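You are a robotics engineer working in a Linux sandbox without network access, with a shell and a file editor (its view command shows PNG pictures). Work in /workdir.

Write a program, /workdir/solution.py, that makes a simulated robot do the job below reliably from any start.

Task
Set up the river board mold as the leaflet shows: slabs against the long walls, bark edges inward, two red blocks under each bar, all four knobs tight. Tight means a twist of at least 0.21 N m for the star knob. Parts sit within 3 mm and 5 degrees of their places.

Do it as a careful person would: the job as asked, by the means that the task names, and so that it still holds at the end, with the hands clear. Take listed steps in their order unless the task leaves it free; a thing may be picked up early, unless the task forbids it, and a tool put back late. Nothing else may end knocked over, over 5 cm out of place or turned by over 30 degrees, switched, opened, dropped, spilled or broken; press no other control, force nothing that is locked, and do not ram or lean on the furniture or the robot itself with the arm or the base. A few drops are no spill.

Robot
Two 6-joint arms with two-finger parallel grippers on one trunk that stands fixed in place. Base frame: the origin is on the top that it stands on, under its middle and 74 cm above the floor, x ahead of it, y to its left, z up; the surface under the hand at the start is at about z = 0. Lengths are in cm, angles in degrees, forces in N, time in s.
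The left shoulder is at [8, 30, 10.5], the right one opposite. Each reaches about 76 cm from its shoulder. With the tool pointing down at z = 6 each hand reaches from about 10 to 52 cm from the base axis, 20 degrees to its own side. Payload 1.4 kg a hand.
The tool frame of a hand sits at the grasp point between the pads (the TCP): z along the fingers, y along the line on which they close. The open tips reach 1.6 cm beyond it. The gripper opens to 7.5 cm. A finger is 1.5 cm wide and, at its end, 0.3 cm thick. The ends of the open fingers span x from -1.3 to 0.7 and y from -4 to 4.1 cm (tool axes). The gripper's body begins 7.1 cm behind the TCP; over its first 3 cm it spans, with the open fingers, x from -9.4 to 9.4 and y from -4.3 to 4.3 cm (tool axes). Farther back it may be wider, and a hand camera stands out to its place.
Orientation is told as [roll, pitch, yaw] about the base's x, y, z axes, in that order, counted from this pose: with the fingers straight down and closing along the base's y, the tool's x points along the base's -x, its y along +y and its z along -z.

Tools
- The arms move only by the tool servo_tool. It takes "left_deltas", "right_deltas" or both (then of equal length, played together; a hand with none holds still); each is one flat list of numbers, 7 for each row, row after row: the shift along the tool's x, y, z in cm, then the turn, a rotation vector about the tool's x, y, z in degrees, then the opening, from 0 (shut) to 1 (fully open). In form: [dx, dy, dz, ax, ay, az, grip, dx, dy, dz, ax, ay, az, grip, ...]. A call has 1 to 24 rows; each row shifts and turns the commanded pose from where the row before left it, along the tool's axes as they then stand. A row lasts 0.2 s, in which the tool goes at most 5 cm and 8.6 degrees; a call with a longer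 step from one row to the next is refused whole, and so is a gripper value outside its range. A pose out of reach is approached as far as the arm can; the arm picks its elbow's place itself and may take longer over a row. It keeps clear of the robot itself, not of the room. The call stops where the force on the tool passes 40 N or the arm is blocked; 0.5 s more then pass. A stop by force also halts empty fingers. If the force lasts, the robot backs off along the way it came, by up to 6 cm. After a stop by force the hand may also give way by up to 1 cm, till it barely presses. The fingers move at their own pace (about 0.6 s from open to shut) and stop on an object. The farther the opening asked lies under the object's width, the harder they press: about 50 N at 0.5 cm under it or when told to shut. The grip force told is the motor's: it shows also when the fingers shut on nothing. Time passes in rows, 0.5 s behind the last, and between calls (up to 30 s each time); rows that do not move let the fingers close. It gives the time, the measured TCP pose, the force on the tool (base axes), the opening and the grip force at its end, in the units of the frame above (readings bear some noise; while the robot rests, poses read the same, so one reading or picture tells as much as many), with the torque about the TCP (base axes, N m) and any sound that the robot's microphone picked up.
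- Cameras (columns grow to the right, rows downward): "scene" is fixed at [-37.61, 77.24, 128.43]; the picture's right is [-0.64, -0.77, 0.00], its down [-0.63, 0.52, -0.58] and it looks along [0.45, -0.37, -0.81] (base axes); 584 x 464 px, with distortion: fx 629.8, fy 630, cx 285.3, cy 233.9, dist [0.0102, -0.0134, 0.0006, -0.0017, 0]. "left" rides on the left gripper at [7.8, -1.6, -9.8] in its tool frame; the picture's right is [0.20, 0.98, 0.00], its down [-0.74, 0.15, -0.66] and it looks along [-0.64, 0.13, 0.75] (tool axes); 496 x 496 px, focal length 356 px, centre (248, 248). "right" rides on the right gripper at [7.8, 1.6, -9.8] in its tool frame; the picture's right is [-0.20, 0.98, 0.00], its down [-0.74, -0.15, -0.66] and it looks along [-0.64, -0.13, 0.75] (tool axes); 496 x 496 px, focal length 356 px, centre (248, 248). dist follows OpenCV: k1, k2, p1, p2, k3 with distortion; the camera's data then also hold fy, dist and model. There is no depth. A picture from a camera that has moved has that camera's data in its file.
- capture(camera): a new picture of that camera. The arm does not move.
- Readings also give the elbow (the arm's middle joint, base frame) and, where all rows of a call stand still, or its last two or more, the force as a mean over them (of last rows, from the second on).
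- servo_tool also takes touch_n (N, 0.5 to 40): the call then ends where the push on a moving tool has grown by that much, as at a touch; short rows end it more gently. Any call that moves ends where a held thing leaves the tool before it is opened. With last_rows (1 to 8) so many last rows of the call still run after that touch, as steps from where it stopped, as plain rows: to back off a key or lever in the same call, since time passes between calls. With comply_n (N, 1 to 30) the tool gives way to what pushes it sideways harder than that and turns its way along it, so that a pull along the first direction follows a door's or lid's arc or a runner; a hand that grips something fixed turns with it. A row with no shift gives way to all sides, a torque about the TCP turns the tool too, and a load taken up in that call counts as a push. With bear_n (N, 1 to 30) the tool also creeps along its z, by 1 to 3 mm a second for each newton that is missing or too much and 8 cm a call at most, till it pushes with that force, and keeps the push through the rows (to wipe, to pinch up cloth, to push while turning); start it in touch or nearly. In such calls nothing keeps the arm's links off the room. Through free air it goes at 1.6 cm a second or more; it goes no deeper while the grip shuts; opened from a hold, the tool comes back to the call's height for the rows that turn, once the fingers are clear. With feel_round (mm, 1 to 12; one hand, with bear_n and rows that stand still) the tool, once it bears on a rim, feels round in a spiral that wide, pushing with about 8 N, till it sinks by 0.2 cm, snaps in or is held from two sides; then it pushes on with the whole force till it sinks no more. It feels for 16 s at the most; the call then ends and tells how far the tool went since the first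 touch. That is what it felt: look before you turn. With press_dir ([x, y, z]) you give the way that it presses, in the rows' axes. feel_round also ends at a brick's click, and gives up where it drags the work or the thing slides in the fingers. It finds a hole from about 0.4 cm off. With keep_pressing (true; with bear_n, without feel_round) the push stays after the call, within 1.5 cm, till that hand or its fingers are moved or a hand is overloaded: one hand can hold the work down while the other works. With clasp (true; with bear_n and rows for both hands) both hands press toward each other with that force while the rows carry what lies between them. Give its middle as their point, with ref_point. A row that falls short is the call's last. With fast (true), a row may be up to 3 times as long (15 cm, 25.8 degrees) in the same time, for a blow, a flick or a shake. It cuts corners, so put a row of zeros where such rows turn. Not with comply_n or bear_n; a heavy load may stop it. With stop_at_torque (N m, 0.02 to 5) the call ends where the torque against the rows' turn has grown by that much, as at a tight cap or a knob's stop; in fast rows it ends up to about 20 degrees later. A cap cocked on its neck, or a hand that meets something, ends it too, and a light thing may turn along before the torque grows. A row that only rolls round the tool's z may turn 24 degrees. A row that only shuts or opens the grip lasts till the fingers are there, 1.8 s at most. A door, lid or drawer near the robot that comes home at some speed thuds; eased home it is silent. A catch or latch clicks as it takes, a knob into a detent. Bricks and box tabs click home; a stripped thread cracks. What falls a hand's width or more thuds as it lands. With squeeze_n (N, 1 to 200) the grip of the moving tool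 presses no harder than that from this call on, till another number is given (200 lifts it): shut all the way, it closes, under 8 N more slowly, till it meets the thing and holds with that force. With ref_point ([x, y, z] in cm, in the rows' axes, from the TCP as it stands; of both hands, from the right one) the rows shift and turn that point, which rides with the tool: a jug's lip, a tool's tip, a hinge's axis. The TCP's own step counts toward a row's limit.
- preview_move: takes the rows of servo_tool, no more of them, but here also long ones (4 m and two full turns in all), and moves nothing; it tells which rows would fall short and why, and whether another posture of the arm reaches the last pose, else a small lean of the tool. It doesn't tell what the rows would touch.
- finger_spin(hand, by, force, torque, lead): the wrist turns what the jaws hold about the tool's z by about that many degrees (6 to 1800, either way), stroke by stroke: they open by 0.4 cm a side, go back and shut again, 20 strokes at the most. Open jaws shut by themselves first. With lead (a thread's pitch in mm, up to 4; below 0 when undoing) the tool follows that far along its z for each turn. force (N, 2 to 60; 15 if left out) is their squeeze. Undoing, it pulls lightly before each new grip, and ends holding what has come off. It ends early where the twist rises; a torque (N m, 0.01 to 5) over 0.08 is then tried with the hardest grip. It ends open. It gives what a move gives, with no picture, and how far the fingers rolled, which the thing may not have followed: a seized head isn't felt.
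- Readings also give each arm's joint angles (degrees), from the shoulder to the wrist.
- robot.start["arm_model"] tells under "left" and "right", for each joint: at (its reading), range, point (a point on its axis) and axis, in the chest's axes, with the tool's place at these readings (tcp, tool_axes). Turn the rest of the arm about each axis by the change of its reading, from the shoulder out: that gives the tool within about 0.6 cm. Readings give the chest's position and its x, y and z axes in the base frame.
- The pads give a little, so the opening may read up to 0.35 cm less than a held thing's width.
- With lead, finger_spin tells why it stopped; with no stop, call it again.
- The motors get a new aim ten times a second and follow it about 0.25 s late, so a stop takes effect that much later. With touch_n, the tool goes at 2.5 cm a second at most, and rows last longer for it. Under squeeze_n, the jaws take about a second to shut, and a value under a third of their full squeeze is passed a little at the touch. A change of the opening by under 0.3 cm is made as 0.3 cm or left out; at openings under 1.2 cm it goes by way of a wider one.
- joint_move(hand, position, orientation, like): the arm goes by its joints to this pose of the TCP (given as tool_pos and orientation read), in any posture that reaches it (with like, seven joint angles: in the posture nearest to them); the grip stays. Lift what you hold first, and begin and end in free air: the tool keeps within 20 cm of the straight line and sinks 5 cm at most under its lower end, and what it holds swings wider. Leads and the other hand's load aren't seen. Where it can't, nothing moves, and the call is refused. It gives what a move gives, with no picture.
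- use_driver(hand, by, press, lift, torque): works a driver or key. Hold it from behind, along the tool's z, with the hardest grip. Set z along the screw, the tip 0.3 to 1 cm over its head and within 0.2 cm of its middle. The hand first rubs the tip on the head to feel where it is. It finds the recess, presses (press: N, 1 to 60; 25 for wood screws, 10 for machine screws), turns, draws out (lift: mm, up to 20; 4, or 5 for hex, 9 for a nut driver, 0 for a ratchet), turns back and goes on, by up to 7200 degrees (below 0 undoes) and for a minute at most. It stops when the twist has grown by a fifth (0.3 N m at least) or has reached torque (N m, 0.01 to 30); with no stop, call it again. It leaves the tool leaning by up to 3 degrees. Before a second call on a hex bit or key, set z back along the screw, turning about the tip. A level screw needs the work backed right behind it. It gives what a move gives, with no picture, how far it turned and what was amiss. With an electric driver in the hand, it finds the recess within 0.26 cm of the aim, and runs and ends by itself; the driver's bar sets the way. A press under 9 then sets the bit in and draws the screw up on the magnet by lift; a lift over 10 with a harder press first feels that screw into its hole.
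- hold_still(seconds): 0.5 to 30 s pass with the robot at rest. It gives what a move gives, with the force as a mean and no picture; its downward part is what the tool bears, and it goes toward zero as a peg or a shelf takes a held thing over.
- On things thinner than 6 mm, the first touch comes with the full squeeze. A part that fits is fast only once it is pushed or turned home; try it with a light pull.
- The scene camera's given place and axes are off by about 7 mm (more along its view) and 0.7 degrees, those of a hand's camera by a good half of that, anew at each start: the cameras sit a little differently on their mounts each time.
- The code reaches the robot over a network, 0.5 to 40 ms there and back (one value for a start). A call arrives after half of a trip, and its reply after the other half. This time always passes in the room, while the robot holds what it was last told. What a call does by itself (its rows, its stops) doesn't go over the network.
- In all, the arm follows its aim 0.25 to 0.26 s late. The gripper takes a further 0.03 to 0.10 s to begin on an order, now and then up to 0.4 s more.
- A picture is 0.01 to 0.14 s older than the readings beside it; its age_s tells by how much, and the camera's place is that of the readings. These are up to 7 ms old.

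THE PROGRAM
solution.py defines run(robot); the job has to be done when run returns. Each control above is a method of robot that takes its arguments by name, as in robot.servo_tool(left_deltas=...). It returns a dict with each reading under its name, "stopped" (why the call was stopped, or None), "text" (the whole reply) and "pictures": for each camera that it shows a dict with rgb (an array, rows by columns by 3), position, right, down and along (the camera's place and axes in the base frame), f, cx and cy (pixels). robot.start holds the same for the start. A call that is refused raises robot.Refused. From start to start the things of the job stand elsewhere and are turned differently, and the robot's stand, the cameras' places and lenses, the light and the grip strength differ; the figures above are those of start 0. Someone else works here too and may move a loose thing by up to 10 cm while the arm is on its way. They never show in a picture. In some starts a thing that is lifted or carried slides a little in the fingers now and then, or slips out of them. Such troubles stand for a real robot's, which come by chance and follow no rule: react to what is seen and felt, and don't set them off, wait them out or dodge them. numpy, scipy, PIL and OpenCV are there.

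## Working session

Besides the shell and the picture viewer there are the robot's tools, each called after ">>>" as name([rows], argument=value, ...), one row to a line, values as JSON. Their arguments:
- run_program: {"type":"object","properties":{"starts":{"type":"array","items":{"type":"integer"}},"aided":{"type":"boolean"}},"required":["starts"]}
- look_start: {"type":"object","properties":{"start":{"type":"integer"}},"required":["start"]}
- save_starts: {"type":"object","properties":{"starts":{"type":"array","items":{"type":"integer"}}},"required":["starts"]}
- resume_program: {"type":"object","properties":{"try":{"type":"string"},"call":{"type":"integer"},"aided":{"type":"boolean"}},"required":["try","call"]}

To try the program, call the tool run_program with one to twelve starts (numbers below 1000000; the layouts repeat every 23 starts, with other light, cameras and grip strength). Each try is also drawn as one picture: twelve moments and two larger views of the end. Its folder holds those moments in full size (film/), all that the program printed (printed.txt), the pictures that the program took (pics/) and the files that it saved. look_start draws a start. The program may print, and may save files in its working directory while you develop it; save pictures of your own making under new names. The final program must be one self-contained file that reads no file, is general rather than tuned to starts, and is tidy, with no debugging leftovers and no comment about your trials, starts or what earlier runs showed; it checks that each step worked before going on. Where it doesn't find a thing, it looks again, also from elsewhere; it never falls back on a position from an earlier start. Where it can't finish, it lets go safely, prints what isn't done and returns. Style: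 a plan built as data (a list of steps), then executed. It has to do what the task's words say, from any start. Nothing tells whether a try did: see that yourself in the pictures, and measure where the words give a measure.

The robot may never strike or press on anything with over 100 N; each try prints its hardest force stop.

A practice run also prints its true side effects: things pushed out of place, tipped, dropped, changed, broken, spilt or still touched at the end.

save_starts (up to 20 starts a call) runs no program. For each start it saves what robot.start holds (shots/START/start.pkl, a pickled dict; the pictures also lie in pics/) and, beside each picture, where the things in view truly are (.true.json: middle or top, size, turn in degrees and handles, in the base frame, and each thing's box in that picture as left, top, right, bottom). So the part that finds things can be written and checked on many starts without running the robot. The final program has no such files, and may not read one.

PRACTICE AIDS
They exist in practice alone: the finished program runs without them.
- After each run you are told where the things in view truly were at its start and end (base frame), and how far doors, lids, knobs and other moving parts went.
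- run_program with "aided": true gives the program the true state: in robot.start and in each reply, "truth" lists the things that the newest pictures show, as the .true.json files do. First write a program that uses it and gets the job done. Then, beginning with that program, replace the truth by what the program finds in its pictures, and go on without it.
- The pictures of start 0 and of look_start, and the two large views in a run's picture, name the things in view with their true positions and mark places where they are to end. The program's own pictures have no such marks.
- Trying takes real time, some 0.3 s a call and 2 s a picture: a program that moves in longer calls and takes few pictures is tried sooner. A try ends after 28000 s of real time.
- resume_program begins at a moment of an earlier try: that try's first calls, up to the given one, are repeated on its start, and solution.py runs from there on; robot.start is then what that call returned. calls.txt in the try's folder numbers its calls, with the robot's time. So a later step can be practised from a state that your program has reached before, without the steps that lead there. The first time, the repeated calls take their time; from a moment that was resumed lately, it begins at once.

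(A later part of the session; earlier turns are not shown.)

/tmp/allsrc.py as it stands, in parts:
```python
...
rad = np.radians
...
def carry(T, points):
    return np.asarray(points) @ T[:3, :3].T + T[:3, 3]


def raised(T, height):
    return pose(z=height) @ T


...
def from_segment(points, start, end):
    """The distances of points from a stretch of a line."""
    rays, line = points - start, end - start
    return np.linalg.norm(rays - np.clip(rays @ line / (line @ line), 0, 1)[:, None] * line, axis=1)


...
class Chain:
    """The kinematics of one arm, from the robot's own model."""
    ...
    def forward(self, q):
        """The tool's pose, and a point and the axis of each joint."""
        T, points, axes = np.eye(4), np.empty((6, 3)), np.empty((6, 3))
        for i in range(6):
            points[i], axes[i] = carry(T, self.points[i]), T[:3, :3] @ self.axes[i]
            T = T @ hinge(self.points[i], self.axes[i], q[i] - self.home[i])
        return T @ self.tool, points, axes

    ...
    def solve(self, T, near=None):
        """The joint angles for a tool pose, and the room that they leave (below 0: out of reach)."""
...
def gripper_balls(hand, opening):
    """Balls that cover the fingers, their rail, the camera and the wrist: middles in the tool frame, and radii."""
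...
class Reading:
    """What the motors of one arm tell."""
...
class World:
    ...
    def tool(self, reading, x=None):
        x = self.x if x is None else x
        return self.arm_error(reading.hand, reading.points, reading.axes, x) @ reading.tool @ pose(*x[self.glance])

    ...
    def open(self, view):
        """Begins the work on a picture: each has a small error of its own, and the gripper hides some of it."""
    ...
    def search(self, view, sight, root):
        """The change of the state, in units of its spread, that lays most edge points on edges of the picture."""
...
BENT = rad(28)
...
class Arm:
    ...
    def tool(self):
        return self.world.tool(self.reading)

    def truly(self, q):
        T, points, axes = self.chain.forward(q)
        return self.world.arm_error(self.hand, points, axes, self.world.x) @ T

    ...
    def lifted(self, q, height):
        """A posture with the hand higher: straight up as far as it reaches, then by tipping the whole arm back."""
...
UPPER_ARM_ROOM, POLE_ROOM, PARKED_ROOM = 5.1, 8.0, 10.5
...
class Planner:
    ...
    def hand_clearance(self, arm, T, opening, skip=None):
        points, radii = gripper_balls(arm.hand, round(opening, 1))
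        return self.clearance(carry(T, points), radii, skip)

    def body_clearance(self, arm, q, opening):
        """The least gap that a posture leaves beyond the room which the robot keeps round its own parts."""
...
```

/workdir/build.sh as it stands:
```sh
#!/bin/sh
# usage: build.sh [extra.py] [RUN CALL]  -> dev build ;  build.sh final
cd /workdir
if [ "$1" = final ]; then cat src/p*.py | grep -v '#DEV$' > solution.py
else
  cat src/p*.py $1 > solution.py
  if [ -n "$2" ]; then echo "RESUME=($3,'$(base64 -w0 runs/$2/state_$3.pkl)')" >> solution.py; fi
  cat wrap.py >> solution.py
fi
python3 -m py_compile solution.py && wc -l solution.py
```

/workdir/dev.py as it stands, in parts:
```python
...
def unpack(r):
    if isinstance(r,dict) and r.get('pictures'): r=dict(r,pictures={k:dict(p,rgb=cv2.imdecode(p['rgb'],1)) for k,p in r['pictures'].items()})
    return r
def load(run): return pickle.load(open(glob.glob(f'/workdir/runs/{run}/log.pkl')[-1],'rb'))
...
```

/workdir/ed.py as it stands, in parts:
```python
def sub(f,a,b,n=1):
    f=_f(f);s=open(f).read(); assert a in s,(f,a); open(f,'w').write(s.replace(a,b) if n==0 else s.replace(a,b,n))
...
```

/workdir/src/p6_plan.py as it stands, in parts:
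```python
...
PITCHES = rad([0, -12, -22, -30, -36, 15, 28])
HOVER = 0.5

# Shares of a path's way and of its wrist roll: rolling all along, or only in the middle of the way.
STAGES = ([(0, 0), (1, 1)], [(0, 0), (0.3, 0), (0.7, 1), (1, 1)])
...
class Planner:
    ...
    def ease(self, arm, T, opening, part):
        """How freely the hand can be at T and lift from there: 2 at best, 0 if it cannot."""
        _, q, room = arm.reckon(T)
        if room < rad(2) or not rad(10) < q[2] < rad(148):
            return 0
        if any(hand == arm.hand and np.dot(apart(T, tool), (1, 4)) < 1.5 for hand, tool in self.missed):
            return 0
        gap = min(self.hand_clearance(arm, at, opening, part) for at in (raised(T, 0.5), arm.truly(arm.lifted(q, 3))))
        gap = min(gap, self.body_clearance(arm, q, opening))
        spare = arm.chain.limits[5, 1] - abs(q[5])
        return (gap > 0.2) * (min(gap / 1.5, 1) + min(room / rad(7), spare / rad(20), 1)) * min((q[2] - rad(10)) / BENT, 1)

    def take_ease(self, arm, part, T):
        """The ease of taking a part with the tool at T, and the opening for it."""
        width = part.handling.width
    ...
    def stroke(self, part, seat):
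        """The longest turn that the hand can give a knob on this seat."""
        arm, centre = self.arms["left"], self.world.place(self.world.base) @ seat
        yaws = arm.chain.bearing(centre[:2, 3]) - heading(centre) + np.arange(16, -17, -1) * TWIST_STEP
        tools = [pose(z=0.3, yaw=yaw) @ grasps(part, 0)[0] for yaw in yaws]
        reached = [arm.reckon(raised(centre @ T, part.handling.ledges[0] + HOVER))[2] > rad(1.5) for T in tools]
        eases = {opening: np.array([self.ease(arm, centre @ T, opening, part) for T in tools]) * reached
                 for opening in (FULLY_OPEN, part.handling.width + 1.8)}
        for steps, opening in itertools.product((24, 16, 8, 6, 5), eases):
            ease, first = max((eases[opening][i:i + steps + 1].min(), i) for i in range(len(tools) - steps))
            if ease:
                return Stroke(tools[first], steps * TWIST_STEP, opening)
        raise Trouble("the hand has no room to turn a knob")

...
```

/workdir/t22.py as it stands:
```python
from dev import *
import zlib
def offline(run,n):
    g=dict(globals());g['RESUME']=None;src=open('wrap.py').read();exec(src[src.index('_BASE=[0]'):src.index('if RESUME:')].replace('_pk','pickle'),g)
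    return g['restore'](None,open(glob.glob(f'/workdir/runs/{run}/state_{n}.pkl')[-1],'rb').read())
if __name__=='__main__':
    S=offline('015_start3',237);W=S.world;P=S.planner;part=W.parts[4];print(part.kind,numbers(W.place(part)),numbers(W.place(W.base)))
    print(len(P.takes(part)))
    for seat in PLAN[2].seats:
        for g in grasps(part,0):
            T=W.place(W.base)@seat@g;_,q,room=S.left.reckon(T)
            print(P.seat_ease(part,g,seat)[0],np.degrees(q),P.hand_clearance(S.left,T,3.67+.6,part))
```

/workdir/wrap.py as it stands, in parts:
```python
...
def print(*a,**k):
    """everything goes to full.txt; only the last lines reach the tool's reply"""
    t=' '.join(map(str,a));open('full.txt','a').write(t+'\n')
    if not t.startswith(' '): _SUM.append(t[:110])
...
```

```bash
cd /workdir; cat > t48.py <<'E'
from t22 import *
import re,collections
rows=[]
for f in sorted(glob.glob('runs/030_start*'))+sorted(glob.glob('runs/02[6-9]_start*')):
    try: L=load(f[5:])
    except Exception: continue
    st=unpack(L[0][2]);h='left'
    ch=Chain(st,h)
    for i,(n,k,r) in enumerate(L[1:],1):
        if n!='servo_tool' or isinstance(r,str) or h+'_deltas' not in k: continue
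        D=np.reshape(k[h+'_deltas'],(-1,7))
        R=Reading(r,h,ch)
        qa,_=ch.solve(R.tool,R.q)
        t=r['text'];m=re.search(r'row (\d+)[^(]*\(row (\d+): the arm would meet[^\n]*',t)
        if qa[2]<rad(135) and not m: continue
        T,(foot,sh,el,wr,*_),_=ch.forward(qa)
        pts,rr=gripper_balls('left',round(R.opening,1));d=from_segment(carry(T,pts),sh,el)-0.6*rr-UPPER_ARM_ROOM
        rows.append((f[5:],i,d.min(),pts[d.argmin()],np.degrees(qa),m and (len(D),m.group(1),m.group(2),m.group(0)[-45:]),R.opening,R.tool[2,3]))
pickle.dump(rows,open('/tmp/B.pkl','wb'))
for run in sorted({r[0] for r in rows}):
    s=[r for r in rows if r[0]==run];b=min(s,key=lambda r:r[2])
    print(run,len(s),'short',sum(bool(r[5]) for r in s),'min %.2f'%b[2],b[3],b[4].round(),'op',b[6],'z %.1f'%b[7])
for r in rows:
    if r[5]: print(r[0],r[1],'%.2f'%r[2],r[3],r[4].round(),r[5][:3],r[6],'%.1f'%r[7])
E
timeout 550 python3 t48.py | cut -c1-200 | head -64
```

```text
026_start1 2 short 0 min 6.65 [-2.59  5.3  -6.5 ] [-11. -15. 135.  61.  91.  84.] op 5.97 z 4.8
026_start18 5 short 0 min 3.03 [-0.74 -4.5  -7.6 ] [  3. -24. 141.  66.  75. -88.] op 1.12 z 4.5
026_start2 36 short 0 min -0.65 [-0.74  4.5  -7.6 ] [ -0. -38. 146.  72. 113.  93.] op 1.11 z 5.0
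027_start0 2 short 0 min 4.78 [ 0.6  4.5 -7.6] [-20. -16. 137.  59.  93.  53.] op 1.11 z 4.2
027_start21 8 short 0 min 2.79 [ 0.6 -4.5 -7.6] [ 23. -22. 141.  61.  87. -63.] op 1.12 z 4.2
027_start22 2 short 0 min 5.06 [-6.11  4.5  -7.6 ] [  3. -19. 138.  63.  89.  95.] op 4.51 z 4.7
027_start3 40 short 0 min 0.22 [ 0.6  4.5 -7.6] [-19. -35. 144.  67. 104.  77.] op 1.11 z 5.0
027_start4 1 short 0 min 7.03 [ 1.2  5.3 -6.5] [-20. -15. 135.  56.  88.  67.] op 5.96 z 5.0
028_start23 3 short 0 min 4.93 [ 0.6  4.5 -7.6] [-19. -15. 136.  59.  93.  53.] op 1.1 z 4.3
028_start41 7 short 2 min 2.90 [-0.74 -4.5  -7.6 ] [ 15. -22. 141.  64.  87. -76.] op 4.48 z 4.1
028_start45 8 short 0 min 4.41 [ 0.6 -4.5 -7.6] [  8. -24. 141.  58.  67. -80.] op 4.48 z 4.5
029_start26 21 short 0 min 11.06 [  8.3  -1.6 -10.3] [-122.   10.  136.   11.   38.   17.] op 3.07 z 2.9
029_start27 3 short 0 min 7.05 [ 1.2  5.3 -6.5] [-19. -16. 136.  55.  88.  67.] op 6.0 z 5.1
029_start29 9 short 0 min -0.31 [-0.74 -4.5  -7.6 ] [ 17. -35. 146.  70.  89. -72.] op 1.18 z 5.0
029_start30 125 short 0 min 4.11 [  8.3  -1.6 -10.3] [-112.   12.  135.   42.   26.  -18.] op 2.96 z 4.0
029_start32 352 short 3 min -0.77 [-2.09  4.5  -7.6 ] [-12. -36. 147.  70.  92.  79.] op 1.12 z 4.4
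029_start34 158 short 0 min 7.16 [-0.31  5.3  -6.5 ] [-13. -16. 136.  56.  88.  75.] op 5.98 z 4.8
030_start46 3 short 0 min 4.79 [ 0.6  4.5 -7.6] [-20. -17. 137.  59.  93.  53.] op 1.19 z 4.5
030_start47 3 short 0 min 6.32 [-2.59  5.3  -6.5 ] [-10. -16. 137.  59.  91.  85.] op 5.99 z 4.4
030_start48 43 short 0 min -0.64 [-0.74  4.5  -7.6 ] [  2. -38. 146.  72. 112.  95.] op 1.19 z 5.1
030_start49 39 short 0 min -0.05 [ 0.6  4.5 -7.6] [-19. -37. 145.  67. 103.  76.] op 1.1 z 5.1
030_start50 3 short 0 min 6.89 [ 1.2  5.3 -6.5] [-19. -15. 135.  56.  88.  67.] op 5.99 z 5.1
030_start51 7 short 7 min 17.04 [  8.3  -1.6 -10.3] [ 91.  41.  60.  77.  87. -56.] op 2.86 z 7.7
030_start52 98 short 0 min -0.56 [-1.42 -4.94 -2.84] [ 16. -35. 136.  80.  89. -73.] op 7.48 z 9.2
030_start54 172 short 48 min -1.30 [  8.3  -1.6 -10.3] [-16. -27. 132.  73.  90.   2.] op 2.96 z 9.1
030_start55 43 short 2 min -0.83 [-0.74 -4.5  -7.6 ] [  0. -37. 146.  71.  71. -89.] op 1.19 z 4.5
030_start56 28 short 0 min 2.66 [ 0.6 -4.5 -7.6] [  6. -32. 144.  57.  69. -65.] op 1.18 z 5.1
030_start57 3 short 0 min 7.06 [-0.31  5.3  -6.5 ] [-13. -16. 136.  57.  88.  75.] op 5.99 z 5.1
030_start51 604 18.02 [ -4.4   0.  -23. ] [ 93.  38.  67.  74.  87. -60.] (24, '2', '2') 2.86 6.7
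030_start51 605 17.05 [  8.3  -1.6 -10.3] [ 91.  40.  60.  77.  87. -56.] (24, '2', '2') 2.86 7.7
030_start51 606 17.05 [  8.3  -1.6 -10.3] [ 91.  40.  60.  77.  87. -56.] (15, '1', '1') 2.86 7.7
030_start51 608 17.04 [  8.3  -1.6 -10.3] [ 91.  41.  60.  77.  87. -56.] (24, '1', '1') 2.86 7.7
030_start51 609 18.15 [ -4.4   0.  -23. ] [ 92.  17.  95.  67.  87. -70.] (24, '12', '12') 2.86 7.6
030_start51 610 18.15 [ -4.4   0.  -23. ] [ 92.  17.  95.  67.  87. -70.] (24, '1', '1') 2.86 7.6
030_start51 611 18.15 [ -4.4   0.  -23. ] [ 92.  17.  95.  67.  87. -70.] (4, '1', '1') 2.86 7.6
030_start54 347 -0.69 [  8.3  -1.6 -10.3] [-10. -19. 132.  67.  89.  -7.] (4, '3', '3') 2.17 7.5
030_start54 393 -0.61 [  8.3  -1.6 -10.3] [ -9. -22. 131.  67.  89.  -8.] (4, '3', '3') 2.2 8.2
030_start54 395 -0.55 [  8.3  -1.6 -10.3] [ -9. -22. 132.  66.  89.  -8.] (4, '2', '2') 2.2 8.2
030_start54 398 -0.53 [  8.3  -1.6 -10.3] [ -9. -23. 132.  66.  89.  -8.] (6, '6', '6') 2.2 8.3
030_start54 479 -0.48 [  8.3  -1.6 -10.3] [-10. -19. 132.  66.  89.  -7.] (3, '2', '2') 2.17 7.5
030_start54 531 -0.52 [  8.3  -1.6 -10.3] [-10. -18. 132.  66.  90.  -6.] (3, '2', '2') 2.2 7.3
030_start54 549 -0.40 [  8.3  -1.6 -10.3] [-10. -18. 132.  65.  90.  -7.] (4, '4', '4') 2.2 7.3
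030_start54 582 -0.58 [  8.3  -1.6 -10.3] [-10. -18. 132.  66.  89.  -7.] (4, '4', '4') 2.2 7.3
030_start54 583 -0.58 [  8.3  -1.6 -10.3] [-10. -18. 132.  67.  89.  -7.] (4, '4', '4') 2.2 7.4
030_start54 584 -0.64 [  8.3  -1.6 -10.3] [-10. -18. 132.  67.  89.  -7.] (4, '4', '4') 2.2 7.3
030_start54 630 -0.59 [  8.3  -1.6 -10.3] [-10. -18. 132.  66.  90.  -6.] (4, '4', '4') 2.17 7.1
030_start54 678 -0.66 [  8.3  -1.6 -10.3] [-11. -19. 132.  67.  89.  -7.] (4, '3', '3') 2.2 7.4
030_start54 721 -0.69 [  8.3  -1.6 -10.3] [-10. -19. 132.  67.  90.  -7.] (4, '3', '3') 2.17 7.4
030_start54 766 -0.71 [  8.3  -1.6 -10.3] [-10. -21. 132.  67.  89.  -7.] (4, '3', '3') 2.2 7.9
030_start54 767 -0.66 [  8.3  -1.6 -10.3] [-10. -21. 131.  67.  89.  -8.] (4, '4', '4') 2.2 8.0
030_start54 817 -0.71 [  8.3  -1.6 -10.3] [-11. -19. 132.  67.  89.  -8.] (3, '2', '2') 2.17 7.5
030_start54 824 -0.66 [  8.3  -1.6 -10.3] [-11. -19. 131.  67.  88.  -8.] (4, '4', '4') 2.17 7.6
030_start54 849 -0.65 [  8.3  -1.6 -10.3] [-10. -19. 132.  67.  89.  -6.] (4, '4', '4') 2.17 7.4
030_start54 1162 -1.18 [  8.3  -1.6 -10.3] [-16. -28. 133.  73.  89.   3.] (16, '8', '8') 2.96 9.2
030_start54 1175 -0.99 [  8.3  -1.6 -10.3] [-17. -29. 132.  75.  89.   4.] (16, '8', '8') 2.96 9.7
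030_start54 1188 -1.03 [  8.3  -1.6 -10.3] [-17. -28. 132.  75.  89.   4.] (16, '8', '8') 2.96 9.8
030_start54 1202 -1.19 [  8.3  -1.6 -10.3] [-17. -28. 133.  73.  89.   3.] (16, '8', '8') 2.96 9.2
030_start54 1213 -1.06 [  8.3  -1.6 -10.3] [-17. -28. 133.  73.  89.   3.] (16, '8', '8') 2.96 9.2
030_start54 1224 -1.08 [  8.3  -1.6 -10.3] [-17. -28. 133.  73.  89.   4.] (16, '8', '8') 2.96 9.2
030_start54 1497 -0.93 [  8.3  -1.6 -10.3] [-18. -28. 132.  75.  89.   4.] (16, '8', '8') 2.96 9.7
030_start54 1511 -1.17 [  8.3  -1.6 -10.3] [-17. -27. 133.  73.  89.   3.] (16, '8', '8') 2.96 9.1
030_start54 1523 -1.15 [  8.3  -1.6 -10.3] [-17. -27. 133.  73.  89.   3.] (16, '8', '8') 2.96 9.2
030_start54 1535 -1.30 [  8.3  -1.6 -10.3] [-16. -27. 132.  73.  90.   2.] (16, '9', '9') 2.96 9.1
030_start54 1547 -1.15 [  8.3  -1.6 -10.3] [-17. -27. 132.  73.  89.   3.] (16, '8', '8') 2.96 9.1
```

```bash
cd /workdir; cat > t49.py <<'E'
from t22 import *
D=pickle.load(open('/tmp/D.pkl','rb'))
rows=[]
for op,p,z,roll,_,_,X,P in D:
    pts,rr=gripper_balls('left',op);d=from_segment(carry(X,pts),P[1],P[2])
    cam=pts[:,0]>4;rail=(pts[:,2]==-7.6);wr=(pts[:,2]<-10.9)&~cam;fin=~cam&~rail&~wr
    rows.append((op,p,z,roll,*[d[m].min() for m in(cam,rail,fin,wr)],np.linalg.norm(X[:2,3]-[6,30])))
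A=np.array(rows)
for key in sorted({tuple(r[:3]) for r in rows}):
    m=np.all(A[:,:3]==key,axis=1)&(A[:,3]%20==0)
    print(key,' '.join('%d:%.1f/%.1f/%.1f'%tuple(r[3:7]) for r in A[m]))
B=pickle.load(open('/tmp/B.pkl','rb'))
for r in B:
    if r[5] and r[0][-2:] in('32','55','41'): print(r[0],r[1],'%.2f'%r[2],r[3],r[4].round(),r[5][:3],r[6],'%.1f'%r[7])
E
timeout 550 python3 t49.py | cut -c1-260 | head -64
```

```text
(3.4, -15, 6) -100:11.2/4.7/5.2 -80:9.2/4.6/5.1 -60:7.5/4.9/5.0 -40:6.7/9.1/8.8 -20:6.3/12.8/12.4 0:6.4/13.7/13.4 20:5.4/8.1/7.5 40:7.6/5.2/4.6 60:10.3/4.6/4.6 80:12.4/5.0/5.5 100:13.9/5.1/5.6
(3.4, 0, 3) -100:11.2/5.0/5.5 -80:9.3/4.8/5.4 -60:7.4/4.8/4.9 -40:6.6/8.7/8.4 -20:6.6/12.9/12.4 0:6.7/13.8/13.4 20:5.7/8.8/8.2 40:7.6/5.0/4.7 60:10.4/4.8/4.9 80:12.1/4.8/5.4 100:13.6/5.0/5.5
(3.4, 0, 6) -100:12.2/5.5/5.4 -80:10.2/5.4/5.3 -60:8.6/5.7/5.2 -40:6.6/8.2/7.4 -20:6.1/11.8/10.9 0:6.1/12.6/11.8 20:5.2/6.9/5.6 40:8.2/5.9/4.8 60:11.5/5.7/5.2 80:13.0/5.4/5.3 100:14.5/5.5/5.4
(3.4, 0, 7.5) -100:12.3/5.8/5.1 -80:10.6/5.9/5.3 -60:8.6/5.9/4.8 -40:6.4/7.8/6.5 -20:5.5/10.9/9.5 0:5.5/11.5/10.3 40:8.6/6.7/5.0 60:11.7/6.2/5.2 80:13.4/5.9/5.3 100:14.6/5.8/5.1
(3.4, 0, 9) -100:12.7/6.5/5.2 -80:10.8/6.1/5.1 -60:8.8/6.5/4.9 -40:5.8/7.2/5.0 -20:4.8/9.9/7.8 0:5.2/10.7/8.9 40:8.8/7.2/5.0 60:11.7/6.5/4.9 80:13.5/6.1/5.1 100:15.1/6.5/5.2
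(3.4, 15, 6) -100:12.8/6.3/5.3 -80:10.9/6.0/5.1 -60:8.9/5.9/4.6 -40:6.0/7.0/5.2 -20:4.9/10.0/8.1 0:5.2/10.9/9.3 60:12.0/6.3/5.0 80:13.9/6.3/5.5 100:15.0/6.3/5.3
(7.5, -15, 6) -100:12.8/7.0/5.6 -80:10.8/6.8/5.3 -60:8.4/6.2/4.7 -40:6.5/8.7/7.8 -20:6.6/13.0/12.6 0:6.6/14.0/14.0 20:5.6/8.5/7.9 40:7.7/5.2/4.5 60:11.5/6.2/4.7 80:13.8/6.8/5.3 100:15.4/7.0/5.6
(7.5, 0, 3) -100:12.9/7.1/5.6 -80:10.9/6.8/5.3 -60:8.5/6.2/4.8 -40:6.7/8.8/7.9 -20:6.5/12.7/12.2 0:6.5/13.6/13.7 20:5.6/8.5/8.0 60:11.5/6.2/4.8 80:13.8/6.8/5.3 100:15.5/7.1/5.6
(7.5, 0, 6) -100:13.7/7.3/5.4 -80:12.0/7.5/5.6 -60:9.4/7.0/5.0 -40:6.5/8.1/6.6 -20:6.1/11.7/10.8 0:6.1/12.5/12.2 60:12.4/7.0/5.0 80:14.9/7.5/5.6 100:16.1/7.3/5.4
(7.5, 0, 9) -100:14.3/8.1/5.3 -80:12.2/7.7/5.1 -60:9.7/7.6/4.9 -20:4.9/9.9/7.8 0:5.2/10.9/9.6 60:12.7/7.6/4.9 80:15.4/8.1/5.5 100:16.7/8.1/5.3
(7.5, 0, 12) -100:14.9/9.0/5.1 -80:12.8/8.5/4.8 -60:10.4/8.8/5.1 60:13.4/8.8/5.1 80:16.0/8.8/5.3 100:17.4/9.0/5.1
(7.5, 15, 6) -100:14.5/8.1/5.5 -80:12.4/7.7/5.2 -60:10.0/7.6/5.0 -20:5.2/10.4/8.5 0:5.2/11.0/9.9 60:13.0/7.6/5.0 80:15.2/7.7/5.2 100:16.8/8.1/5.5
030_start55 364 18.15 [ -4.4   0.  -23. ] [80. 18. 93. 68. 84. 53.] (24, '21', '21') 4.12 9.2
030_start55 365 18.15 [ -4.4   0.  -23. ] [80. 18. 93. 68. 84. 53.] (9, '1', '1') 4.12 9.2
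028_start41 306 18.25 [ -4.4   0.  -23. ] [76. 27. 89. 69. 72. 73.] (23, '23', '23') 5.25 6.9
028_start41 311 18.27 [ -4.4   0.  -23. ] [76. 28. 90. 68. 72. 72.] (1, '1', '1') 5.25 6.0
029_start32 230 4.61 [  8.3  -1.6 -10.3] [-97.  25. 134.  44.  18. -22.] (14, '7', '7') 3.36 2.3
029_start32 713 4.40 [  8.3  -1.6 -10.3] [-98.  18. 144.  23.  17.  -5.] (2, '2', '2') 2.88 2.1
029_start32 744 4.82 [  8.3  -1.6 -10.3] [-97.  19. 143.  22.  16.  -3.] (14, '5', '5') 3.3 2.3
```

```bash
cd /workdir; cat ed.py; python3 - <<'E'
from ed import *
sub(6,'''        gap = min(self.hand_clearance(arm, at, opening, part) for at in (raised(T, 0.5), arm.truly(arm.lifted(q, 3))))
        gap = min(gap, self.body_clearance(arm, q, opening))
        spare = arm.chain.limits[5, 1] - abs(q[5])
        return (gap > 0.2) * (min(gap / 1.5, 1) + min(room / rad(7), spare / rad(20), 1)) * min((q[2] - rad(10)) / BENT, 1)
''','''        gap = min(self.hand_clearance(arm, at, opening, part) for at in (raised(T, 0.5), arm.truly(arm.lifted(q, 3))))
        own, spare = self.body_clearance(arm, q, opening), arm.chain.limits[5, 1] - abs(q[5])
        if gap < 0.2 or own < -1.0:
            return 0
        ease = np.clip(min(gap, own) / 1.5, 0, 1) + min(room / rad(7), spare / rad(20), 1)
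        return ease * min((q[2] - rad(10)) / BENT, 1) * (1 if own > 0.2 else LAST_RESORT / 2)
''')
sub(6,'''HOVER = 0.5
''','''HOVER = 0.5
LAST_RESORT = 0.2
''')
sub(6,'''        for steps, opening in itertools.product((24, 16, 8, 6, 5), eases):
            ease, first = max((eases[opening][i:i + steps + 1].min(), i) for i in range(len(tools) - steps))
            if ease:''','''        for wanted, steps, opening in itertools.product((LAST_RESORT, 0), (24, 16, 8, 6, 5), eases):
            ease, first = max((eases[opening][i:i + steps + 1].min(), i) for i in range(len(tools) - steps))
            if ease > wanted:''')
E
(timeout 560 python3 t32.py 030_start48 030_start52 030_start55 030_start54 > /tmp/o1.txt &  timeout 560 python3 t32.py 030_start51 030_start49 030_start50 029_start32 > /tmp/o2.txt; wait; cat /tmp/o1.txt /tmp/o2.txt)
```

```text
def sub(f,a,b,n=1):
    f=_f(f);s=open(f).read(); assert a in s,(f,a); open(f,'w').write(s.replace(a,b) if n==0 else s.replace(a,b,n))
def between(f,a,b,t):
    f=_f(f);s=open(f).read();i=s.index(a);j=s.index(b,i) if b else len(s);open(f,'w').write(s[:i]+t+s[j:])
import glob
def _f(f): return glob.glob('/workdir/src/p%s*.py'%f)[0] if isinstance(f,int) else f
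030_start48 l ll | l l | l l | l l l rl | l l | l3 l3 ll3 ll3 | 13s
030_start52 l ll | l ll | l ll | l l l rl | l l | l3 l3 l3 ll3 | 13s
030_start55 l ll | l l | l ll | l l l rl | l l | l3 rl3 ll3 rl3 | 14s
030_start54 l ll | l l | l l | ll l l l | l l | l1 ll2 l3 rl3 | 13s
030_start51 l l | l ll | l l | l l l rl | l l | l3 rl3 ll3 ll3 | 13s
030_start49 l ll | l l | l l | l l l rl | l l | l3 l3 l3 l3 | 11s
030_start50 l l | l ll | l l | l l l l | l l | rl3 ll3 ll3 rl3 | 12s
029_start32 l ?long wall | l l | l ll | l l l rl | l l | l3 rl3 ll3 rl3 | 13s
```

```bash
cd /workdir; ./build.sh
```

```text
1808 solution.py
```

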